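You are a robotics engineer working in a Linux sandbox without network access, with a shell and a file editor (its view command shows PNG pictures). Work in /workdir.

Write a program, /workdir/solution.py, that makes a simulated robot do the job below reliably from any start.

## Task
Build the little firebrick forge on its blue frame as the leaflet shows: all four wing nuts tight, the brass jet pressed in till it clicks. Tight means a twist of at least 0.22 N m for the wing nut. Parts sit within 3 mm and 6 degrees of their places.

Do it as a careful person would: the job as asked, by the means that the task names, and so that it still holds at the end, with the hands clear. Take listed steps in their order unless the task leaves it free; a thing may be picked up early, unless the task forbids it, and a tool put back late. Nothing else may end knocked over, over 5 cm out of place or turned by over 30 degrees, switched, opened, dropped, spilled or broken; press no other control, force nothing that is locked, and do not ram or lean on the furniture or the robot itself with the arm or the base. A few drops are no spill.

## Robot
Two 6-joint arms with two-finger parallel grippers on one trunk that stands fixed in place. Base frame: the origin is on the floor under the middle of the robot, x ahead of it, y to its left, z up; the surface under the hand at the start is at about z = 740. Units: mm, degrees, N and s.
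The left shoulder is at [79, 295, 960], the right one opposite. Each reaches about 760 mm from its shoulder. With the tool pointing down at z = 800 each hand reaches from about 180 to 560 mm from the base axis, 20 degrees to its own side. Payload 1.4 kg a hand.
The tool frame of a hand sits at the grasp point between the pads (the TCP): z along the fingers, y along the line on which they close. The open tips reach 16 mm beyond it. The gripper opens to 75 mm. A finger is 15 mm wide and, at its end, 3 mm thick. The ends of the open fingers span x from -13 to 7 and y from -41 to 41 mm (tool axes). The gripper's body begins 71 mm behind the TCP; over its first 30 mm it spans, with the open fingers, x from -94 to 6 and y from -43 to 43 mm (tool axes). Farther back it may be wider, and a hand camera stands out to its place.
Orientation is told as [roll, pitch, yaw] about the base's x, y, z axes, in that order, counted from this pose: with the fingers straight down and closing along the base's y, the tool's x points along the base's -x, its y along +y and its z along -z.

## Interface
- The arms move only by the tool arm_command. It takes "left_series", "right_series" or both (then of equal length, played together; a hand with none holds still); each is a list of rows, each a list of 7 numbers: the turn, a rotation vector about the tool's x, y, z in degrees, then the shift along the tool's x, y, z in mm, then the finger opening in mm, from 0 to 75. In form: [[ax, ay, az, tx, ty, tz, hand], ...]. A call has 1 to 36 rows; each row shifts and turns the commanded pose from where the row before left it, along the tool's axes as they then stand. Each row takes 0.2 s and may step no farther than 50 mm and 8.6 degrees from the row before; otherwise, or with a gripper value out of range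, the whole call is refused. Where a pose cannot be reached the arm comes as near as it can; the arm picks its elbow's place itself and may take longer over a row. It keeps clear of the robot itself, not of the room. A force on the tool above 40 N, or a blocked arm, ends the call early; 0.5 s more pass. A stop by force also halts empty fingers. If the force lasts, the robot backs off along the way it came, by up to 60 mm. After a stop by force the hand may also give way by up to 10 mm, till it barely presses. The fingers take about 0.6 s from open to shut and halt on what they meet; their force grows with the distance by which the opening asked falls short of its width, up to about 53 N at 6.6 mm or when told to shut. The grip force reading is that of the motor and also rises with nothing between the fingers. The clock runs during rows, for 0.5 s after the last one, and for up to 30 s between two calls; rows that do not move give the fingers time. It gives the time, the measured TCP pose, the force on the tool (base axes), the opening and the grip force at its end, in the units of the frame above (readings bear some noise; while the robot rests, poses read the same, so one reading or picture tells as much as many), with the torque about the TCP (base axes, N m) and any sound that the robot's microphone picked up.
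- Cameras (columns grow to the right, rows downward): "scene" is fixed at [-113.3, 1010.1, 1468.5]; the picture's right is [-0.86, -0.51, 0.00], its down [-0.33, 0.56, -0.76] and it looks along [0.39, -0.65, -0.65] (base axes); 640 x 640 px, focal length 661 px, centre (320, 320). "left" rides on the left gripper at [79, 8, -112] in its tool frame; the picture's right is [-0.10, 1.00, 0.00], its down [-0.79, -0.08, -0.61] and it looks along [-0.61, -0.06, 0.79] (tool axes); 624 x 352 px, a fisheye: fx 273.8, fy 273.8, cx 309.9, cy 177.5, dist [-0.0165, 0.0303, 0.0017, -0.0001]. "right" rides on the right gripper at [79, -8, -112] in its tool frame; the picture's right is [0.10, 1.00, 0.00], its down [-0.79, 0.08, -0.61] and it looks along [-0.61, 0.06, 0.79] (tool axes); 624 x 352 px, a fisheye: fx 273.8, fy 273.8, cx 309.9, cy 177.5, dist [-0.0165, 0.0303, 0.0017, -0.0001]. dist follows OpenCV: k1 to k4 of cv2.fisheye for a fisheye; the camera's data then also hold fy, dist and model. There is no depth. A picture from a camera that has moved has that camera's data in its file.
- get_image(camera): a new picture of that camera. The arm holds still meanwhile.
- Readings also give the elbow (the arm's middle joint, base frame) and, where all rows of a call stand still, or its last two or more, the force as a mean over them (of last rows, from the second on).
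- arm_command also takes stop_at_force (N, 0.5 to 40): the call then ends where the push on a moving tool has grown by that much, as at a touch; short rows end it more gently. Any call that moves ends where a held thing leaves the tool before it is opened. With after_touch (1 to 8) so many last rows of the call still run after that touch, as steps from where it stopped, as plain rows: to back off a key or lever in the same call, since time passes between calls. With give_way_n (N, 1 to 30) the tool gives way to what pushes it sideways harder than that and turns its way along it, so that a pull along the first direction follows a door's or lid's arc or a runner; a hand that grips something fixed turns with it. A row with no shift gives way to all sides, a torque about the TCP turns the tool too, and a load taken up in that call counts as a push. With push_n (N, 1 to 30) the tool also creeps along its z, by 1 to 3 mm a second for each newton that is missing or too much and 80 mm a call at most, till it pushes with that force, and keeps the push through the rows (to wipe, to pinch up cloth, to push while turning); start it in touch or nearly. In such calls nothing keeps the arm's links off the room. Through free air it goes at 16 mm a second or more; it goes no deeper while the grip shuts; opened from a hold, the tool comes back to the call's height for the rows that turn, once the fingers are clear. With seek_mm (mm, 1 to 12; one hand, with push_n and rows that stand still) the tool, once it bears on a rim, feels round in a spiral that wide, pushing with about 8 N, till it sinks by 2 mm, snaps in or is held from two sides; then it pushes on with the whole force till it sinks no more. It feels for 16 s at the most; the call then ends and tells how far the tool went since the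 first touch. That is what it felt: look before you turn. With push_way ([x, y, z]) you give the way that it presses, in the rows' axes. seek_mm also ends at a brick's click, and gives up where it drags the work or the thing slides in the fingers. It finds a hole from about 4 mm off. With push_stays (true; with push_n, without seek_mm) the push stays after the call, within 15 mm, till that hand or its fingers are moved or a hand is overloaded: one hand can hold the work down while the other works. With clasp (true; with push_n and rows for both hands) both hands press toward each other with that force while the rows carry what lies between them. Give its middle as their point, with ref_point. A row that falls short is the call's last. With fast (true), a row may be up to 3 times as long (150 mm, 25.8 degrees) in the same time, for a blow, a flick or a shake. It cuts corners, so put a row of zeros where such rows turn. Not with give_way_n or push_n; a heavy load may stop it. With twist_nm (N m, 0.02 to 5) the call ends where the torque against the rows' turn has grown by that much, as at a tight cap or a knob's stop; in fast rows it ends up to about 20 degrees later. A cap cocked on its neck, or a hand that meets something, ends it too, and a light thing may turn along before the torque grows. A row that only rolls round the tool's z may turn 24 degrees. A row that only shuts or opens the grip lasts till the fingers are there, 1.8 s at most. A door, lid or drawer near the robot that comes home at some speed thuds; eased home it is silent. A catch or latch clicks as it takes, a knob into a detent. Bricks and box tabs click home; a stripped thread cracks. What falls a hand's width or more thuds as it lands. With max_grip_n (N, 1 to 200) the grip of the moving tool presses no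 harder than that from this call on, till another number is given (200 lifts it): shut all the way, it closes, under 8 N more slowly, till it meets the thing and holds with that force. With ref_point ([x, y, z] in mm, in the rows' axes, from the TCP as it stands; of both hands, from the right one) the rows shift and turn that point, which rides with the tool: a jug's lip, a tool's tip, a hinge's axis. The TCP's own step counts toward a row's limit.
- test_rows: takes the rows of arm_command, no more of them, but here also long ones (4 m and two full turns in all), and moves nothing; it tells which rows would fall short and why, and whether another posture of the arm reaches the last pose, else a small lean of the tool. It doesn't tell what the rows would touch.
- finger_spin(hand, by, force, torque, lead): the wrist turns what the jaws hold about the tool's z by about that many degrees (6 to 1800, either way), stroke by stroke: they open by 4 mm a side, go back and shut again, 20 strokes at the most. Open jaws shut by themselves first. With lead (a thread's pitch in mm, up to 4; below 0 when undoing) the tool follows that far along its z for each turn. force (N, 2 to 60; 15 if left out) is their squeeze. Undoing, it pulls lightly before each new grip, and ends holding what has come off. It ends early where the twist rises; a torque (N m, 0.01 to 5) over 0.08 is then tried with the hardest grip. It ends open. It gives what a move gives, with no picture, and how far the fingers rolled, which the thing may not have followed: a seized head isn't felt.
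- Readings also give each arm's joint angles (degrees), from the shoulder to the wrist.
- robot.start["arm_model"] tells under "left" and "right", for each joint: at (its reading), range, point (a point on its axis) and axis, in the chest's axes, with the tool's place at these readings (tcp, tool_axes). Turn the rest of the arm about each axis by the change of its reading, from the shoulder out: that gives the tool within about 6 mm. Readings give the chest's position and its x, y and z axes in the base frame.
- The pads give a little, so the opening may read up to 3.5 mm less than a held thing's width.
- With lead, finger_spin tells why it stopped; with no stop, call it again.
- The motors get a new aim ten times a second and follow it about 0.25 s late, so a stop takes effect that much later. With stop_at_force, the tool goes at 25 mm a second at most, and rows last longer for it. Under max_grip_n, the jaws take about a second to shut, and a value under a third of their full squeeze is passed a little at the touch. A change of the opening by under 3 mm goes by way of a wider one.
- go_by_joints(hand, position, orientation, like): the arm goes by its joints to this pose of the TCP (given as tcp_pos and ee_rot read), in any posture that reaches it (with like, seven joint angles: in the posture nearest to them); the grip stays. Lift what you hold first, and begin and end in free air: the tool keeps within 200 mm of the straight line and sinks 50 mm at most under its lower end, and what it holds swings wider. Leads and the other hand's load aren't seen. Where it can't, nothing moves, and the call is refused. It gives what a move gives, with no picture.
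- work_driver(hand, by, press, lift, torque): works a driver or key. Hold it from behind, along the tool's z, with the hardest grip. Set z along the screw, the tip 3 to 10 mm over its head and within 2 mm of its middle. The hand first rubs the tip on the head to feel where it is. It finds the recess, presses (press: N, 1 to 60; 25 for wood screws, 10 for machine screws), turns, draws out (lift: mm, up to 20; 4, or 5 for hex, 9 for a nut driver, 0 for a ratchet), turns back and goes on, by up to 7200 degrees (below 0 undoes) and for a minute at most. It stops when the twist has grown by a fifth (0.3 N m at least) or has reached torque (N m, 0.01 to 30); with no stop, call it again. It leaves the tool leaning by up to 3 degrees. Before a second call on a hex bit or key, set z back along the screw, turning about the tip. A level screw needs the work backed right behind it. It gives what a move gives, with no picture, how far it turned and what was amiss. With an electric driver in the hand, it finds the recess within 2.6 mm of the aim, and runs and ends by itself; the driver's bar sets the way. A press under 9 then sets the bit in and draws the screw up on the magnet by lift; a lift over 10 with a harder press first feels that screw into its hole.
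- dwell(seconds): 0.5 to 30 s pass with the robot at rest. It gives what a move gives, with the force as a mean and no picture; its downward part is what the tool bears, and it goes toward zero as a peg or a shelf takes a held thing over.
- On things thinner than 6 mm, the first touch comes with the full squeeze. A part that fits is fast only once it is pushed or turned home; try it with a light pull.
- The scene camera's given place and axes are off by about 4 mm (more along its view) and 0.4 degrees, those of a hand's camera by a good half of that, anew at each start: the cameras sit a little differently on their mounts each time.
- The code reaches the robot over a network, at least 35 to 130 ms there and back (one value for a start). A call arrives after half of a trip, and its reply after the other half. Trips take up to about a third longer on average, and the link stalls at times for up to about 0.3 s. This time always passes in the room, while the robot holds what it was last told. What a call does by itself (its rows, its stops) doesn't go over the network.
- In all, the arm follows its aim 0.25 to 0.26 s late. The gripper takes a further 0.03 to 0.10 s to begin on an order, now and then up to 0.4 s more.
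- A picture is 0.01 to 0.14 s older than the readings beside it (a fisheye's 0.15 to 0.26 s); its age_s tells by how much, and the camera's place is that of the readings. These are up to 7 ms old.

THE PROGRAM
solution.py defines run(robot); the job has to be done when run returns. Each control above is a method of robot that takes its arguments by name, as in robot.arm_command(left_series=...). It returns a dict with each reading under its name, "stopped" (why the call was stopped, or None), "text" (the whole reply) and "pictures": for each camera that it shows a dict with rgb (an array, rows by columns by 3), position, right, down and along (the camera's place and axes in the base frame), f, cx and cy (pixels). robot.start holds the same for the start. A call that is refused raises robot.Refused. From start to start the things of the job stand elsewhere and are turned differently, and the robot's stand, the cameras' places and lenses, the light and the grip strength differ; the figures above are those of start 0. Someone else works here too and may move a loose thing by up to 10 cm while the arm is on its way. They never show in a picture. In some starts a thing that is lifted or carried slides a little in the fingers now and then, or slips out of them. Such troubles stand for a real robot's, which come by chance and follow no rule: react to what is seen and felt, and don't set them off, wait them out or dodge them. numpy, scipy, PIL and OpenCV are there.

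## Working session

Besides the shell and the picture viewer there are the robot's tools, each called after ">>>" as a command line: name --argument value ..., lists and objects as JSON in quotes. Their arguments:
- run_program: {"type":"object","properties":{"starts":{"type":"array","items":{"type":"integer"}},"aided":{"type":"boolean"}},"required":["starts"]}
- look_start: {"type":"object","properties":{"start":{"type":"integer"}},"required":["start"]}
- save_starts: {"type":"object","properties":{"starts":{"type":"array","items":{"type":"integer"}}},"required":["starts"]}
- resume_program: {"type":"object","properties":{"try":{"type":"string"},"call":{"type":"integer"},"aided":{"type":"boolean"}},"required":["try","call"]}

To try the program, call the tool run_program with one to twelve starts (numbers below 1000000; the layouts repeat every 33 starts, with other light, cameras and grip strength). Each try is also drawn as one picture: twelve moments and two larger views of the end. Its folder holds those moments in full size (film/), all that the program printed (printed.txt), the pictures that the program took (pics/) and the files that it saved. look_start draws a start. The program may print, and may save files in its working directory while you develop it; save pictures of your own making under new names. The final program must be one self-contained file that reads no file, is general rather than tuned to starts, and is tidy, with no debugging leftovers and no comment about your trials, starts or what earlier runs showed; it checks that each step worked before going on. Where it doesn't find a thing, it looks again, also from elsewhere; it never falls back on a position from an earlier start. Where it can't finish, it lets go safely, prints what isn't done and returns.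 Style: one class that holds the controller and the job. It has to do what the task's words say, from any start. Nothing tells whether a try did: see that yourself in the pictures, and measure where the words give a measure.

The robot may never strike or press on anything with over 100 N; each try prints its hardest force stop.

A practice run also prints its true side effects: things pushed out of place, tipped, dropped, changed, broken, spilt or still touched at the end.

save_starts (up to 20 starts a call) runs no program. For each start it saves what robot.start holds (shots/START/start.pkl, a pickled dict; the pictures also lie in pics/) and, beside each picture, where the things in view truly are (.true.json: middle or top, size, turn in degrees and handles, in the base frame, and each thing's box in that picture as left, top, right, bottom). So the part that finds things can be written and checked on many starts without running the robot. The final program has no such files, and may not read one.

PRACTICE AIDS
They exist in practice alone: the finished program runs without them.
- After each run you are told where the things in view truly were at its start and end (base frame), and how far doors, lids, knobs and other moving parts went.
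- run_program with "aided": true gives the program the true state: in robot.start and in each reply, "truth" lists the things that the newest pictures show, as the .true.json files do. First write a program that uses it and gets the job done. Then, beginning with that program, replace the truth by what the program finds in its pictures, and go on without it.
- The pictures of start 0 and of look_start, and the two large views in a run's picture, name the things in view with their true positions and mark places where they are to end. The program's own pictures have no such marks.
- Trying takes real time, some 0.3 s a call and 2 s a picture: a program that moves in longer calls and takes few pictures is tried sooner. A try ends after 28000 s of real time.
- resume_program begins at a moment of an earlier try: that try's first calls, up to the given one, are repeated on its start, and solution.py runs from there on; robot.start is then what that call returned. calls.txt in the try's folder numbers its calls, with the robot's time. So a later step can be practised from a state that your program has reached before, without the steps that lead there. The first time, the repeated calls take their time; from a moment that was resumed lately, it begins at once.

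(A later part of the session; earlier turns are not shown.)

```bash
cd /workdir; ls; ls src dev tmp runs; wc -l src/*.py dev/*.py
```

```text
dev
pics
runs
shots
solution.py
src
start0
tmp
dev:
__pycache__
ex.py
ex2.py
kin.py
lib.py
pfit.py
shapefit.py
survey_rec.py
view.py
vis0.py

runs:
003_start0
004_start0
004_start11
004_start25
005_start25
006_start25
007_start25
008_start25
009_start25
010_start25
011_start0
011_start1
011_start10
011_start11
011_start2
011_start21
011_start24
011_start3
011_start4
011_start6
012_start0
013_start10
013_start24

src:
a_geom.py
b_shapes.py
c_parts.py
d_pictures.py
e_filter.py

tmp:
a.py
cal.py
cal2_11.pkl
cal2_25.pkl
cal_11.pkl
cal_25.pkl
cams.pkl
carve.py
col.py
g1.py
geo.py
geo2.py
kfit.py
kfit2.py
m.png
mask.png
mont.py
ortho.py
reach.py
t1.py
t2.py
t3.py
t4.py
t5.py
t6.py
tones.pkl
  188 src/a_geom.py
  151 src/b_shapes.py
   64 src/c_parts.py
  129 src/d_pictures.py
  247 src/e_filter.py
   38 dev/ex.py
   21 dev/ex2.py
   35 dev/kin.py
   21 dev/lib.py
   34 dev/pfit.py
   39 dev/shapefit.py
   24 dev/survey_rec.py
   12 dev/view.py
   98 dev/vis0.py
 1101 total
```

```bash
cd /workdir; cat src/a_geom.py src/b_shapes.py src/c_parts.py
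```

```text
"""Builds the firebrick forge with two soft arms and their hand cameras.

The arms' readings are off by several degrees, so one Kalman filter estimates the errors of both
arms together with the poses of all parts, by fitting the parts' edges in every picture.
Lengths are in mm and joint angles in degrees; a pose is a 4 x 4 matrix.
"""
import itertools
from types import SimpleNamespace as Record

import cv2
import numpy as np

cv2.setNumThreads(1)

HANDS = ('left', 'right')
EX, EY, EZ = np.eye(3)
DEG = np.pi / 180


# ---------------------------------------------------------------- poses

def norm(v):
    return np.sqrt((np.asarray(v) ** 2).sum(-1))


def unit(v):
    return v / (norm(v)[..., None] + 1e-12)


def wrap(angle, period=360):
    return (angle + period / 2) % period - period / 2


def shift(x=0., y=0., z=0.):
    T = np.tile(np.eye(4), np.broadcast(x, y, z).shape + (1, 1))
    T[..., 0, 3], T[..., 1, 3], T[..., 2, 3] = x, y, z
    return T


def turn(axis, angle):
    """Turn by angle (one or many) about the axis 'x', 'y' or 'z'."""
    i = ('xyz'.index(axis) + 1) % 3
    j = (i + 1) % 3
    c, s = np.cos(np.radians(angle)), np.sin(np.radians(angle))
    T = np.tile(np.eye(4), np.shape(angle) + (1, 1))
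    T[..., i, i], T[..., i, j], T[..., j, i], T[..., j, j] = c, -s, s, c
    return T


def inverse(T):
    out = np.array(T)
    out[..., :3, :3] = np.swapaxes(T[..., :3, :3], -1, -2)
    out[..., :3, 3] = -(out[..., :3, :3] @ T[..., :3, 3:])[..., 0]
    return out


def apply(T, points):
    """The points as moved by one pose, or by each of a stack of poses."""
    if T.ndim == 2:
        return points @ T[:3, :3].T + T[:3, 3]
    return points @ np.swapaxes(T[..., :3, :3], -1, -2) + T[..., None, :3, 3]


def motion(step):
    """The pose given by a shift and a rotation vector in radians."""
    T = shift(*step[:3])
    T[:3, :3] = cv2.Rodrigues(np.array(step[3:], float))[0]
    return T


def step_between(A, B):
    """Shift and rotation vector, in A's axes, that lead from pose A to pose B."""
    D = inverse(A) @ B
    return np.r_[D[:3, 3], cv2.Rodrigues(D[:3, :3])[0].ravel()]


def skew(v):
    return np.array([[0, -v[2], v[1]], [v[2], 0, -v[0]], [-v[1], v[0], 0]])


def adjoint(T):
    """Carries a small motion from T's own axes into the axes that T is given in."""
    A = np.zeros((6, 6))
    A[:3, :3] = A[3:, 3:] = T[:3, :3]
    A[:3, 3:] = skew(T[:3, 3]) @ T[:3, :3]
    return A


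def heading(T):
    return np.degrees(np.arctan2(T[1, 0] - T[0, 1], T[0, 0] + T[1, 1]))


def lean(T):
    return np.degrees(np.arccos(np.clip(T[2, 2], -1, 1)))


def line(A, B, pace=10.):
    """Poses on the straight way from A (left out) to B, at most pace apart."""
    step = step_between(A, B)
    n = int(max(norm(step[:3]), 250 * norm(step[3:])) / pace) + 1
    return np.array([A @ motion(step * k / n) for k in range(1, n + 1)])


# ---------------------------------------------------------------- the arms

DOWN = np.diag([-1., 1., -1., 1.])
SHOULDER, UPPER_ARM, FOREARM, WRIST_LINK = 20., 264., (245., 60.), 74.
WRIST_TO_TCP = shift(-44., 0, -166.3) @ DOWN
JOINT_LOW = np.array([-100., -60., 8., -88., -88., -118.])
JOINT_HIGH = np.array([100., 118., 175., 88., 88., 118.])
STIFFNESS = np.array([80., 80., 80., 40., 10., 10.]) * DEG      # N m per degree
FRICTION = np.array([.3, .55, .4, .35, .3, .3])                 # degrees that a moving joint trails


def link_poses(base, q):
    q = np.moveaxis(np.asarray(q, float), -1, 0)
    links = [shift(*base) @ turn('z', q[0])]
    for link in (shift(SHOULDER) @ turn('y', q[1]),
                 shift(z=UPPER_ARM) @ turn('y', q[2] - 90),
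                 shift(FOREARM[0], 0, FOREARM[1]) @ turn('y', q[3] - 90),
                 shift(z=-WRIST_LINK) @ turn('x', q[4]),
                 turn('z', q[5])):
        links.append(links[-1] @ link)
    return links


def forward(base, q, joints=False):
    """Tool poses at the joint angles q; with joints, also a point on each axis and the axes."""
    links = link_poses(base, q)
    tool = links[-1] @ WRIST_TO_TCP
    if not joints:
        return tool
    points = np.stack([T[..., :3, 3] for T in links], -2)
    axes = np.stack([T[..., :3, k] for T, k in zip(links, (2, 1, 1, 1, 0, 2))], -2)
    return tool, points, axes


def backward(base, T):
    """Joint angles for tool poses, and by how many degrees they keep off the nearest limit."""
    W = T @ inverse(WRIST_TO_TCP)
    x, y, z = np.moveaxis(W[..., :3, 3] - base, -1, 0)
    bearing = np.degrees(np.arctan2(y, x))
    M = turn('z', -bearing) @ W
    pitch = np.arctan2(M[..., 0, 2], M[..., 2, 2])
    out = np.hypot(x, y) - SHOULDER + WRIST_LINK * np.sin(pitch)
    up = z + WRIST_LINK * np.cos(pitch)
    forearm = np.hypot(*FOREARM)
    cos_bend = (out ** 2 + up ** 2 - UPPER_ARM ** 2 - forearm ** 2) / (2 * UPPER_ARM * forearm)
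    bend = np.arccos(np.clip(cos_bend, -1, 1))
    inner = np.arctan2(forearm * np.sin(bend), UPPER_ARM + forearm * np.cos(bend))
    shoulder = np.degrees(np.arctan2(out, up) - inner)
    elbow = np.degrees(bend + np.arctan2(FOREARM[1], FOREARM[0]))
    q = np.stack([bearing, shoulder, elbow, np.degrees(pitch) + 180 - shoulder - elbow,
                  -np.degrees(np.arcsin(np.clip(M[..., 1, 2], -1, 1))),
                  np.degrees(np.arctan2(M[..., 1, 0], M[..., 1, 1]))], -1)
    spare = np.minimum(q - JOINT_LOW, JOINT_HIGH - q).min(-1)
    return q, np.minimum(spare, (np.degrees(bend) - 12) / 2)


def jacobian(base, q):
    """Motion of the tool, in its own axes, for one degree at each joint."""
    T, points, axes = forward(base, q, joints=True)
    R = T[:3, :3]
    return np.vstack([(np.cross(axes, T[:3, 3] - points) @ R).T, (axes @ R).T]) * DEG


def joint_torques(base, q, point, force):
    """Torques in N m that a force at a point puts on the joints."""
    _, points, axes = forward(base, q, joints=True)
    return (np.cross(point - points, force) * axes).sum(1) / 1000


def own_weight_torques(base, q):
    T, points, axes = forward(base, q, joints=True)
    masses = ((1.3, points[1:3].mean(0)), (1., points[2:4].mean(0)),
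              (.45, points[4] + 40 * axes[4]), (.4, points[5] + 35 * T[:3, 2]),
              (.6, points[5] + 75 * T[:3, 2]))
    torques = np.zeros(6)
    for n, (mass, centre) in enumerate(masses, 2):
        arm = centre - points[:n]
        torques[:n] += mass * 9.81e-3 * (arm[:, 0] * axes[:n, 1] - arm[:, 1] * axes[:n, 0])
    return torques


def tool_pose(base, bearing, reach, z, tilt=0., roll=0.):
    """A tool pose told from the arm's first axis; tilt leans the fingers outward."""
    return (shift(base[0], base[1], z) @ turn('z', bearing) @ shift(reach)
            @ turn('y', -tilt) @ turn('z', roll) @ DOWN)


# ---------------------------------------------------------------- shapes
# A solid is a row: round or not, z from, z to, then middle x, y and half sizes x, y at both ends.

def block(x, y, z, top=None):
    """A box over the ranges x, y and z; top gives other x and y ranges for its end at z[1]."""
    ends = [[(a[0] + a[1]) / 2, (b[0] + b[1]) / 2, abs(a[1] - a[0]) / 2, abs(b[1] - b[0]) / 2]
            for a, b in ((x, y), top or (x, y))]
    return [[0, *z, *ends[0], *ends[1]]]


def cuboid(length, width, height):
    return block((-length / 2, length / 2), (-width / 2, width / 2), (0, height))


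def lathe(*profile, x=0., y=0.):
    """A turned body; the profile lists (radius, z)."""
    return [[1, z0, z1, x, y, r0, r0, x, y, r1, r1]
            for (r0, z0), (r1, z1) in zip(profile, profile[1:]) if z1 > z0]


def circle(radius, z, x=0., y=0.):
    a = np.linspace(0, 2 * np.pi, 41)
    return np.c_[x + radius * np.cos(a), y + radius * np.sin(a), np.full(len(a), z)]


def creases(solid):
    """The sharp edges of a solid, as lines through points."""
    ends = ((solid[1], *solid[3:7]), (solid[2], *solid[7:11]))
    if solid[0]:
        return [circle(r, z, x, y) for z, x, y, r, _ in ends]
    corners = ((1, 1), (-1, 1), (-1, -1), (1, -1), (1, 1))
    rims = [np.array([(x + i * a, y + j * b, z) for i, j in corners]) for z, x, y, a, b in ends]
    return rims + [np.array(pair) for pair in zip(rims[0][:4], rims[1][:4])]


def beads(path, spacing):
    """Evenly spread points on a line, each with the piece of line that it stands for."""
    out = []
    for a, b in zip(path[:-1], path[1:]):
        n = max(int(norm(b - a) / spacing), 1)
        out.append(np.c_[a + (np.arange(n)[:, None] + .5) / n * (b - a),
                         np.tile((b - a) / n, (n, 1))])
    return np.vstack(out)


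def shape(*pieces, marks=(), outline=None, spacing=1.):
    """Pieces are (colour, solids); marks are further edges; outline replaces the solids' edges."""
    solids = np.array([solid for _, part in pieces for solid in part], float)
    colours = np.array([list(COLOURS).index(colour) for colour, part in pieces for _ in part])
    paths = [(colours[0], np.array(path, float)) for path in (outline or marks)]
    if not outline:
        paths += [(c, path) for c, solid in zip(colours, solids) for path in creases(solid)]
    paths = {path.tobytes(): (c, beads(path, spacing)) for c, path in paths}.values()
    edges = np.vstack([np.c_[found, np.full(len(found), c)] for c, found in paths])
    corners = [np.vstack(creases(solid)) for solid in solids]
    middles = np.array([(c.min(0) + c.max(0)) / 2 for c in corners])
    low, high = np.vstack(corners).min(0), np.vstack(corners).max(0)
    return Record(solids=solids, colours=colours, edges=edges, middles=middles, low=low, high=high,
                  radii=np.array([norm(c - m).max() for c, m in zip(corners, middles)]),
                  centre=(low + high) / 2, radius=norm(high - low) / 2,
                  hull=thinned(np.vstack([beads(path, spacing)[:, :3] for solid in solids
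                                          for path in creases(solid)]), 6 * spacing))


def thinned(points, spacing):
    """Some of the points, the outermost first, so that none is farther than spacing from them."""
    gap = norm(points - points.mean(0)) + 1e4
    chosen = []
    while gap.max() > spacing:
        chosen.append(points[gap.argmax()])
        gap = np.minimum(gap, norm(points - chosen[-1]))
    return np.array(chosen)


def section(solids, z):
    """Middle and half sizes of the solids at the heights z."""
    part = np.clip((z - solids[..., 1]) / (solids[..., 2] - solids[..., 1]), 0, 1)[..., None]
    cut = solids[..., 3:7] + part * (solids[..., 7:] - solids[..., 3:7])
    return cut[..., :2], cut[..., 2:]


def distance(solids, points):
    """Distance of the points from the nearest of the solids, below zero inside."""
    nearest = np.inf
    for solid in solids:
        middle, half = section(solid, points[..., 2])
        off = np.abs(points[..., :2] - middle)
        if solid[0]:
            side = norm(off) - half[..., 0]
        else:
            side = norm(np.maximum(off - half, 0)) + np.minimum((off - half).max(-1), 0)
        end = np.maximum(solid[1] - points[..., 2], points[..., 2] - solid[2])
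        nearest = np.minimum(nearest, np.hypot(np.maximum(side, 0), np.maximum(end, 0))
                             + np.minimum(np.maximum(side, end), 0))
    return nearest


def pierces(solids, a, b, grow):
    """Whether each stretch from a to b runs through its solid, grown by that much."""
    rise = b[:, 2] - a[:, 2] + 1e-9
    cuts = np.sort([(solids[:, 1] - grow - a[:, 2]) / rise,
                    (solids[:, 2] + grow - a[:, 2]) / rise], 0).clip(0, 1)
    ends = a + cuts[..., None] * (b - a)
    middle, half = section(solids, ends[..., 2])
    off, half = ends[..., :2] - middle, half + grow[:, None]
    over = np.concatenate([off - half, -off - half], -1)
    crossing = over[0] / (over[0] - over[1] + 1e-9)
    in_box = (~(over > 0).all(0).any(1) & (np.where(over[0] > 0, crossing, 0).max(1)
                                           < np.where(over[1] > 0, crossing, 1).min(1)))
    way, widening = off[1] - off[0], half[1, :, 0] - half[0, :, 0]
    square = (way ** 2).sum(1) - widening ** 2
    slope = (way * off[0]).sum(1) - widening * half[0, :, 0]
    part = np.where(square > 1e-9, -slope / np.maximum(square, 1e-9), square + 2 * slope < 0)
    part = part.clip(0, 1)
    in_cone = norm(off[0] + part[:, None] * way) < half[0, :, 0] + part * widening
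    return (cuts[0] < cuts[1]) & np.where(solids[:, 0] > 0, in_cone, in_box)


def hidden(points, bodies):
    """Which points lie behind any of the bodies (shape, pose, growth), seen from the origin."""
    out = np.zeros(len(points), bool)
    counts = [len(form.solids) for form, _, _ in bodies]
    poses = np.repeat([T for _, T, _ in bodies], counts, 0)
    grow = np.repeat([g for _, _, g in bodies], counts)
    solids, middles, radii = (np.concatenate([getattr(form, name) for form, _, _ in bodies])
                              for name in ('solids', 'middles', 'radii'))
    middles = apply(poses, middles[:, None])[:, 0]
    along = (unit(points) @ middles.T).clip(0, None)
    ray, k = np.nonzero(((middles ** 2).sum(1) - along ** 2 < (radii + 2 * np.abs(grow)) ** 2)
                        & (along - radii < norm(points)[:, None]))
    back = inverse(poses)[k]
    ends = apply(back, points[ray, None])[:, 0]
    out[ray[pierces(solids[k], back[:, :3, 3], ends, grow[k])]] = True
    return out


def contours(form, eye):
    """The edges of a shape, with the outlines of its round solids as seen from the eye."""
    found = [form.edges]
    for (is_round, z0, z1, x, y, r0, *_, r1), colour in zip(form.solids, form.colours):
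        if not is_round:
            continue
        cosine = (r0 + (r1 - r0) * (eye[2] - z0) / (z1 - z0)) / (norm(eye[:2] - (x, y)) + 1e-9)
        for side in (1, -1) if abs(cosine) < 1 else ():
            a = np.arctan2(eye[1] - y, eye[0] - x) + side * np.arccos(cosine)
            ends = [(x + r * np.cos(a), y + r * np.sin(a), z) for r, z in ((r0, z0), (r1, z1))]
            points = beads(np.array(ends), 1.)
            found.append(np.c_[points, np.full(len(points), colour)])
    return np.vstack(found)


# ---------------------------------------------------------------- the parts

COLOURS = dict.fromkeys('wood pale orange blue grey red brass black teak'.split())
TABLE_Z = 740.
PLATE_TOP, STUD_TOP = 20., 164.
STUDS = [(x, y) for y in (55., -55.) for x in (82., -82.)]

SHAPES = {
    'frame': shape(('blue', block((-95, 95), (-90, 90), (16, PLATE_TOP))
                    + block((76, 79), (-85, 85), (PLATE_TOP, 27))
                    + block((-79, -76), (-85, 85), (PLATE_TOP, 27))
                    + block((-77, 77), (84.2, 87), (PLATE_TOP, 39))),
                   ('grey', [lathe((4, PLATE_TOP), (4, STUD_TOP), x=x, y=y)[0] for x, y in STUDS]),
                   spacing=2.),
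    'flat': shape(('pale', cuboid(150, 55, 32)), spacing=1.5),
    'bored': shape(('pale', cuboid(150, 55, 32)), marks=[circle(15.6, 32)], spacing=1.5),
    'long': shape(('orange', cuboid(165, 38, 57)), spacing=1.5),
    'short': shape(('orange', cuboid(70, 38, 56)), spacing=1.5),
    'bar': shape(('grey', cuboid(194, 25, 10)), marks=[circle(5, 10, 82), circle(5, 10, -82)],
                 spacing=1.5),
    'nut': shape(('grey', lathe((7, 0), (7, 9))
                  + block((6, 10), (-1.6, 1.6), (3, 15), top=((13, 19), (-1.6, 1.6)))
                  + block((-10, -6), (-1.6, 1.6), (3, 15), top=((-19, -13), (-1.6, 1.6)))),
                 marks=[circle(4, 9)], spacing=.7),
    'nozzle': shape(('grey', lathe((15, 0), (15, 25), (20, 25), (20, 28.4), (14, 28.4), (14, 46))),
                    marks=[circle(11.1, 46)]),
    'pipe': shape(('black', lathe((10.5, 0), (10.5, 85))), marks=[circle(7.5, 85)]),
    'bell': shape(('red', lathe((15, 0), (15, 20), (24.5, 35), (24.5, 50))),
                  marks=[circle(22, 50)]),
    'jet': shape(('brass', lathe((3, 0), (3, 13.5), (7.3, 13.5), (7.3, 29), (3.7, 29), (3.7, 44))),
                 spacing=.7),
    'rest': shape(('teak', block((-80, 25), (-25, 25), (0, 12)))),
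    'leaflet': shape(('pale', block((0, 230), (-213, 213), (0, 235), top=((228, 230), (-213, 213)))),
                     outline=[[(0, -213, 0), (228, -213, 235), (228, 213, 235), (0, 213, 0),
                               (0, -213, 0)]], spacing=4.),
}

# Sections of a finger in the tool's axes: z, far x, near x, inner y, outer y.
FINGER = np.array([(-64, -94, 8, 2.8, 26), (-53, -94, 8, 2.8, 26), (-35.3, -54, 7.3, 2.8, 16.8),
                   (-12.3, -30.3, 6.8, .7, 7.7), (.7, -18, 6.5, -.1, 5.5), (16.5, -4.9, 6.2, 0, 2.9)])


def finger(side):
    cuts = FINGER * (1, 1, 1, side, side)
    solids = [block(a[1:3], a[3:], (a[0], b[0]), top=(b[1:3], b[3:]))[0]
              for a, b in zip(cuts, cuts[1:])]
    z, far, near, inner, outer = cuts[2:].T
    return shape(('black', solids), outline=[[*zip(far, inner, z), (near[-1], 0, z[-1]),
                                              *np.c_[near, outer, z][::-1]]])


FINGERS = {side: finger(side) for side in (1, -1)}
PALM = shape(('black', block((-96, 12), (-45, 45), (-90, -62)) + lathe((30, -200), (30, -90), x=-44)),
             spacing=3.)
CAMERA_ARM = shape(('black', block((-16, 72), (-12, 12), (-127, -117))
                    + block((68, 102), (-22, 22), (-136, -104))), spacing=3.)
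ARM_LINKS = [shape(('black', solids), spacing=10.) for solids in (
    lathe((45, -90), (45, 300)),
    block((-45, 280), (-40, 40), (-35, 100)),
    block((-35, 95), (-40, 40), (-110, 35)))]
CAMERA = {'left': motion([79.3, 7.6, -111.3, *np.radians([-28.44, -31.38, 91.78])]),
          'right': motion([79.3, -7.6, -111.3, *np.radians([-30.56, -27.72, 81.11])])}
```

```bash
cd /workdir; cat src/d_pictures.py src/e_filter.py
```

```text
# ---------------------------------------------------------------- pictures

LINEAR_LIGHT = ((np.arange(256) / 255) ** 2.2).astype(np.float32)

# A tone is brightness, redness and blueness: logarithms, taken against the table's wood.
TONE_AXES = np.float32([[1 / 3, 1, 0], [1 / 3, -1, -1], [1 / 3, 0, 1]])
TONE_CELLS = 40
TONE_LOW, TONE_STEP = np.float32([-2, -.6, -.75]), np.float32([.085, .033, .037])


def colour_chance(view, colour, pixels):
    return np.ones(pixels.shape[:-1])


def make_lens(picture):
    angles = np.linspace(0, 1.6, 800)
    bent = angles * np.polyval([*picture['dist'][::-1], 1], angles ** 2)
    return Record(focal=np.array([picture['f'], picture['fy']]), angles=angles, bent=bent,
                  centre=np.array([picture['cx'], picture['cy']]),
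                  size=np.array(picture['rgb'].shape[1::-1]))


def project(lens, points):
    off_axis = np.hypot(points[..., 0], points[..., 1]) + 1e-9
    bent = np.interp(np.arctan2(off_axis, points[..., 2]), lens.angles, lens.bent)
    return points[..., :2] * (bent / off_axis)[..., None] * lens.focal + lens.centre


def rays(lens, pixels):
    flat = (pixels - lens.centre) / lens.focal
    angle = np.interp(norm(flat), lens.bent, lens.angles)[..., None]
    return np.concatenate([unit(flat) * np.sin(angle), np.cos(angle)], -1)


def in_picture(lens, pixels):
    off = pixels - (lens.size - 1) / 2
    return (np.abs(off) < lens.size / 2 - 4).all(-1) & (norm(off) < lens.size[0] / 2 - 8)


def sample(image, pixels, method=cv2.INTER_LINEAR):
    return cv2.remap(image, pixels.astype(np.float32), None, method,
                     borderMode=cv2.BORDER_REPLICATE)


def visible_edges(lens, form, M, others):
    """Points on those edges that show of a shape whose pose in the camera's axes is M."""
    edges = contours(form, inverse(M)[:3, 3])
    pixels = project(lens, apply(M, edges[:, :3]))
    along = project(lens, apply(M, edges[:, :3] + edges[:, 3:6])) - pixels
    length = norm(along) * in_picture(lens, pixels)
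    keep = np.flatnonzero(np.diff(np.cumsum(length) // max(1.5, length.sum() / 450), prepend=0))
    keep = keep[~hidden(apply(M, edges[keep, :3]), [(form, M, -.1)] + others)]
    edges, pixels, along = edges[keep], pixels[keep], unit(along[keep])
    across = np.c_[-along[:, 1], along[:, 0]]
    beside = np.abs(across @ pixels.T - (across * pixels).sum(1)[:, None])
    ahead = np.abs(along @ pixels.T - (along * pixels).sum(1)[:, None])
    crowded = ((beside > .6) & (beside < 2.2) & (ahead < max(1., length.sum() / 800))
               & (np.abs(along @ along.T) > .9)).any(1)
    sides = 3000 * rays(lens, np.vstack([pixels + 1.2 * across, pixels - 1.2 * across]))
    covered = hidden(sides, [(form, M, 0.)]).reshape(2, -1).astype(int)
    points = apply(M, edges[:, :3])
    gain = np.stack([((project(lens, points + .01 * axis) - pixels) * across).sum(1) / .01
                     for axis in M[:3, :3].T], 1)
    return Record(points=edges[:, :3], pixels=pixels, across=across,
                  inward=covered[0] - covered[1], crowded=crowded,
                  colours=edges[:, 6].astype(int), gain=np.c_[gain, np.cross(edges[:, :3], gain)])


def edge_candidates(view, edges, reach):
    """Steps in the picture across each edge point: how far off they lie and how well they suit."""
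    steps = np.arange(-reach - 2., reach + 2.1, .5)
    pixels = edges.pixels[:, None] + steps[:, None] * edges.across[:, None]
    along = edges.across[:, None, ::-1] * (1, -1)
    light = cv2.LUT(view.rgb, LINEAR_LIGHT)
    profile = sum(sample(light, pixels + k * along, cv2.INTER_CUBIC) for k in (-1, 0, 1)) / 3
    slope = norm(profile[:, 2:] - profile[:, :-2])[:, 2:-2]
    before, here, after = slope[:, :-2], slope[:, 1:-1], slope[:, 2:]
    offsets = steps[4:-4] + .25 * (before - after) / np.minimum(before - 2 * here + after, -1e-9)
    contrast = here / (norm(profile[:, 4:-4]) + .02)
    worth = ((here > before) & (here >= after)) * np.clip((contrast - .04) / .16, 0, 1)
    own = colour_chance(view, edges.colours[:, None], pixels)
    ahead, behind = own[:, 8:], own[:, :-8]
    inward = edges.inward[:, None]
    inside, outside = np.where(inward > 0, ahead, behind), np.where(inward > 0, behind, ahead)
    worth *= .2 + .8 * np.where(inward == 0, .5 * np.maximum(ahead, behind),
                                inside * (1 - .6 * outside))
    best = np.argsort(-worth, 1)[:, :min(2 + reach // 3, 6)]
    return np.take_along_axis(offsets, best, 1), np.take_along_axis(worth, best, 1)


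def fit_edges(view, form, M, prior, others):
    """Fits a shape to the picture, starting from the pose M with the covariance prior.

    Gives the small motion found, the information that the picture holds about it, and the share
    of the edges that were met; or None if too little of the shape is in view.
    """
    step, stiffness = np.zeros(6), np.linalg.inv(prior)
    for attempt in range(4):
        edges = visible_edges(view.lens, form, M @ motion(step), others)
        if len(edges.pixels) < 14:
            return None
        gain = edges.gain
        trust = np.where(edges.crowded, .3, 1) / (1 + len(gain) / 30)
        spread = .5 if attempt else np.percentile(((gain @ prior) * gain).sum(1), 80) ** .5
        offsets, worth = edge_candidates(view, edges, int(min(3 * spread + 2, 30)))
        starts = np.random.default_rng(0).normal(size=(int(min(3 * spread ** 2, 60)), 6))
        tries = step + np.vstack([np.zeros(6), starts @ np.linalg.cholesky(prior).T])
        for width in np.geomspace(np.clip(.6 * spread, .9, 4), .6, 8 if spread > 1 else 4):
            misses = offsets - ((tries - step) @ gain.T)[..., None]
            chance = worth * np.exp(-.5 * (misses / width) ** 2)
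            total = chance.sum(2)
            weight = trust * total / (total + .08) / (.6 * width) ** 2
            wanted = (chance * offsets).sum(2) / (total + 1e-9) + gain @ step
            scores = (2 * np.log1p(total / .08) @ trust
                      - .5 * ((tries @ stiffness) * tries).sum(1))
            information = (gain.T * weight[:, None]) @ gain
            pull = (weight * wanted) @ gain
            tries = np.linalg.solve(information + stiffness, pull[..., None])[..., 0]
        best = scores.argmax()
        moved = np.abs(gain @ (tries[best] - step)).max()
        step = tries[best]
        if moved < 1.:
            break
    met = np.average(total[best] / (total[best] + .08),
                     weights=trust * np.where(edges.inward, 1, .3))
    return Record(step=step, information=information[best], pull=pull[best], met=met,
                  count=len(gain), surprise=step @ stiffness @ step)


# ---------------------------------------------------------------- the robot and its job

# An arm's errors: joint offsets, joint give under load, shift and lean of its foot, shift and
# turn of its camera, and the joints' play at the moment.
OFFSET, GIVE, FOOT, MOUNT, PLAY = (slice(6 * k, 6 * k + 6) for k in range(5))
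USUAL_ERRORS = np.r_[np.zeros(6), 0, .04, .03, .35, .95, .9, 0, 0, 0, 0, -.9 * DEG, 0, np.zeros(12)]
ERROR_SPREAD = np.r_[.6, .5, .7, .8, 1.2, 4, 0, .02, .04, .1, .15, .2,
                     3, 3, 3, .15 * DEG, .35 * DEG, 0, [2.5] * 3, [.25 * DEG] * 3,
                     .1, .05, .05, .06, .08, .08]
TRAIL = np.array([.55, 0, 0, .05, .22, .2])     # share of a joint's lag that its link adds


def spread(across, up, tilt, yaw):
    """Covariance of a pose, from its spreads in mm and degrees."""
    return np.diag(np.square([across, across, up, tilt * DEG, tilt * DEG, yaw * DEG]))


PICTURE_NOISE = spread(.08, .08, .04, .04)


class ForgeBuilder:
    """Controls both arms, keeps track of all parts and builds the forge."""

    def __init__(self, robot):
        self.robot = robot
        self.things, self.views = [], []
        self.table = Record(front=300., right=-450., back=850., left=550.)
        self.covariance = np.diag(np.tile(ERROR_SPREAD ** 2, 2))
        self.arms = []
        for k, hand in enumerate(HANDS):
            points = robot.start['arm_model'][hand]['point']
            base = np.round(robot.start['chest position']) + (*points[0][:2], points[1][2])
            self.arms.append(Record(
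                kind='arm', hand=hand, side=1 - 2 * k, base=base, errors=USUAL_ERRORS.copy(),
                slots=np.arange(30) + 30 * k, held=None, q=None, wood=None))
        for arm in self.arms:
            arm.aim = self.read_pose(robot.start, arm)
            arm.grip = min(robot.start[arm.hand + '_opening'], 75)
        self.take_readings(robot.start)

    # ------------------------------------------------------------ the filter

    @staticmethod
    def read_pose(reply, arm):
        roll, pitch, yaw = reply[arm.hand + '_ee_rot']
        return (shift(*reply[arm.hand + '_tcp_pos'])
                @ turn('z', yaw) @ turn('y', pitch) @ turn('x', roll) @ DOWN)

    def take_readings(self, reply):
        self.reply = reply
        for arm in self.arms:
            s = arm.side
            q = np.delete(reply[arm.hand + '_joint angles'], 2) * (-s, 1, 1, 1, s, s)
            q[4] -= 90 * s
            weights = np.repeat([.03 / .12, .03 / (.06 * DEG)], 3)
            J = jacobian(arm.base, q) * weights[:, None]
            rest = step_between(forward(arm.base, q), self.read_pose(reply, arm)) * weights
            q += np.linalg.solve(J.T @ J + np.eye(6), J.T @ rest)
            if arm.q is not None:
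                self.forget_play(arm, np.abs(q - arm.q))
            arm.q, arm.opening = q, reply[arm.hand + '_opening']
            arm.lag = backward(arm.base, arm.aim)[0] - q
            self.refresh(arm)

    def forget_play(self, arm, travel):
        """The farther a joint has moved, the less is known of its play."""
        kept, slots = np.exp(-travel / .3), arm.slots[PLAY]
        arm.errors[PLAY] *= kept
        self.covariance[slots] *= kept[:, None]
        self.covariance[:, slots] *= kept
        self.covariance[slots, slots] += (1 - kept ** 2) * ERROR_SPREAD[PLAY] ** 2

    @staticmethod
    def load_torques(arm, q):
        if not arm.held:
            return np.zeros(6)
        centre = apply(forward(arm.base, q) @ arm.held.pose, SHAPES[arm.held.kind].centre)
        return joint_torques(arm.base, q, centre, -WEIGHTS[arm.held.kind] * EZ)

    @staticmethod
    def foot(arm):
        return shift(*arm.base) @ motion(arm.errors[FOOT]) @ shift(*-arm.base)

    def refresh(self, arm):
        """Works out where the tool truly is, and how that depends on the arm's errors."""
        load = self.load_torques(arm, arm.q)
        torques = own_weight_torques(arm.base, arm.q) + load
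        q = (arm.q + arm.errors[OFFSET] + arm.errors[GIVE] * torques + arm.errors[PLAY]
             - TRAIL * np.clip(arm.lag + load / STIFFNESS, -FRICTION, FRICTION))
        arm.tool = self.foot(arm) @ forward(arm.base, q)
        J = jacobian(arm.base, q)
        arm.gain = np.hstack([J, J * torques, adjoint(inverse(arm.tool) @ shift(*arm.base)),
                              np.zeros((6, 6)), J])

    def where(self, body):
        """The pose of a thing, or of an arm's tool, in the base frame."""
        if body.kind == 'arm':
            return body.tool
        return self.where(body.parent) @ body.pose if body.parent else body.pose

    def gain(self, body):
        """How a body moves, in its own axes, with each number of the filter."""
        G = np.zeros((6, len(self.covariance)))
        if body is None:
            return G
        G[:, body.slots] = body.gain if body.kind == 'arm' else np.eye(6)
        if body.kind != 'arm':
            G += adjoint(inverse(body.pose)) @ self.gain(body.parent)
        return G

    def camera(self, arm):
        mount = CAMERA[arm.hand] @ motion(arm.errors[MOUNT])
        G = adjoint(inverse(mount)) @ self.gain(arm)
        G[:, arm.slots[MOUNT]] = np.eye(6)
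        return arm.tool @ mount, G

    def learn(self, G, information, pull, noise=PICTURE_NOISE):
        """Takes in a measurement of the motion G x state, given in information form."""
        shared = self.covariance @ G.T
        damping = np.linalg.inv(np.eye(6) + information @ (G @ shared + noise))
        change = shared @ damping @ pull
        self.covariance -= shared @ damping @ information @ shared.T
        self.covariance = (self.covariance + self.covariance.T) / 2
        for arm in self.arms:
            arm.errors += change[arm.slots]
            arm.tool = arm.tool @ motion(arm.gain @ change[arm.slots])
        for thing in self.things:
            thing.pose = thing.pose @ motion(change[thing.slots])

    def add_thing(self, kind, pose, doubt):
        thing = Record(kind=kind, slots=len(self.covariance) + np.arange(6))
        self.covariance = np.pad(self.covariance, (0, 6))
        self.things.append(thing)
        self.put(thing, pose, doubt)
        return thing

    def put(self, thing, pose, doubt, parent=None):
        """Forgets where a thing was and takes it to be at this pose on its parent."""
        thing.pose, thing.parent, thing.misses = pose, parent, 0
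        self.covariance[thing.slots] = self.covariance[:, thing.slots] = 0
        self.unsettle(thing, doubt)

    def unsettle(self, thing, doubt):
        """Adds doubt, given in the base's axes, about a thing that may have moved."""
        level = shift(*SHAPES[thing.kind].centre)
        level[:3, :3] = self.where(thing)[:3, :3].T
        A = adjoint(level)
        self.covariance[np.ix_(thing.slots, thing.slots)] += A @ doubt @ A.T

    def attach(self, thing, parent):
        """From now on the thing moves with the parent: an arm, another thing or None."""
        pose = inverse(self.where(parent)) @ self.where(thing) if parent else self.where(thing)
        G = self.gain(thing) - adjoint(inverse(pose)) @ self.gain(parent)
        self.covariance[thing.slots] = G @ self.covariance
        self.covariance[:, thing.slots] = self.covariance @ G.T
        thing.pose, thing.parent = pose, parent

    # ------------------------------------------------------------ seeing

    def other(self, arm):
        return self.arms[arm is self.arms[0]]

    @staticmethod
    def hand_bodies(tool, opening):
        return [(PALM, tool)] + [(FINGERS[s], tool @ shift(y=s * opening / 2)) for s in FINGERS]

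    def arm_bodies(self, arm):
        """The shapes that an arm is made of, each with its pose."""
        return (self.hand_bodies(arm.tool, arm.opening) + [(CAMERA_ARM, arm.tool)]
                + list(zip(ARM_LINKS, link_poses(arm.base, arm.q)[1:4])))

    def make_view(self, arm, picture):
        """A picture together with the robot's state and the colours as against the table's."""
        camera = self.camera(arm)[0]
        view = Record(arm=arm, rgb=np.ascontiguousarray(picture['rgb']), lens=make_lens(picture),
                      reply=self.reply, aims=[a.aim for a in self.arms])
        self.place_view(view)
        pixels = np.mgrid[:view.lens.size[0]:8, :view.lens.size[1]:8].reshape(2, -1).T
        pixels = pixels[in_picture(view.lens, pixels)]
        ways = rays(view.lens, pixels)
        spots = ways * ((TABLE_Z - camera[2, 3]) / np.minimum(ways @ camera[2, :3], -.01))[:, None]
        bare = (self.table_margin(apply(camera, spots)) > 0) & ~hidden(spots, self.blockers(view))
        logs = np.log(view.rgb + np.float32(6))
        tones = cv2.blur(logs, (3, 3))[pixels[bare, 1], pixels[bare, 0]]
        if len(tones) > 40 or arm.wood is None:
            warmth = tones[:, 0] - tones[:, 2]
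            wood = np.median(tones[warmth >= np.percentile(warmth, 60)], 0)
            for _ in range(3):
                likeness = np.exp(-.5 * norm((tones - wood) @ TONE_AXES / (.25, .04, .06)) ** 2)
                wood = np.average(tones, 0, likeness + 1e-9)
            arm.wood = wood if arm.wood is None else (arm.wood + wood) / 2
        cells = ((logs - np.float32(arm.wood)) @ TONE_AXES - TONE_LOW) / TONE_STEP
        view.tones = (np.rint(cells).clip(0, TONE_CELLS - 1)
                      @ np.float32([TONE_CELLS ** 2, TONE_CELLS, 1])).astype(np.uint16)
        return view

    def place_view(self, view):
        arm = view.arm
        view.camera = self.camera(arm)[0]
        view.robot = ([(*body, 1.) for body in self.hand_bodies(arm.tool, arm.opening)]
                      + [(*body, 5.) for body in self.arm_bodies(self.other(arm))])

    def table_margin(self, points):
        """How far the points lie inside the table's edges."""
        x, y, table = points[..., 0], points[..., 1], self.table
        return np.min([x - table.front, table.back - x, y - table.right, table.left - y], 0)

    def blockers(self, view, but=None):
        """All that can hide something in this view, in the camera's axes."""
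        bodies = view.robot + [(SHAPES[t.kind], self.where(t), -.8)
                               for t in self.things if t is not but]
        back = inverse(view.camera)
        return [(form, back @ T, grow) for form, T, grow in bodies]

    def sight_fingers(self, view):
        """Learns from the own fingers how the camera sits on the hand."""
        arm = view.arm
        for side, form in FINGERS.items():
            camera, G = self.camera(arm)
            finger_pose = shift(y=side * arm.opening / 2)
            M = inverse(camera) @ arm.tool @ finger_pose
            G = adjoint(inverse(finger_pose)) @ self.gain(arm) - adjoint(inverse(M)) @ G
            fit = fit_edges(view, form, M, G @ self.covariance @ G.T + 9 * PICTURE_NOISE, [])
            if fit and fit.met > .5:
                self.learn(G, fit.information, fit.pull, 9 * PICTURE_NOISE)

    def sight(self, view, thing, doubt=None):
        """Fits a thing in a new view. True if it is there, False if not, None if out of sight."""
        self.place_view(view)
        form, M = SHAPES[thing.kind], inverse(view.camera) @ self.where(thing)
        middle = apply(M, form.centre)
        if norm(middle) > 18 * form.radius or middle[2] < -form.radius:
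            return None
        G = self.gain(thing) - adjoint(inverse(M)) @ self.camera(view.arm)[1]
        before = self.covariance.copy()
        if doubt is not None:
            self.unsettle(thing, doubt)
        fit = fit_edges(view, form, M, G @ self.covariance @ G.T + PICTURE_NOISE,
                        self.blockers(view, thing))
        thing.fit = fit
        if fit is None or fit.met < .45 or fit.surprise > 40:
            self.covariance = before
            return fit and False
        self.learn(G, fit.information, fit.pull)
        return True
```

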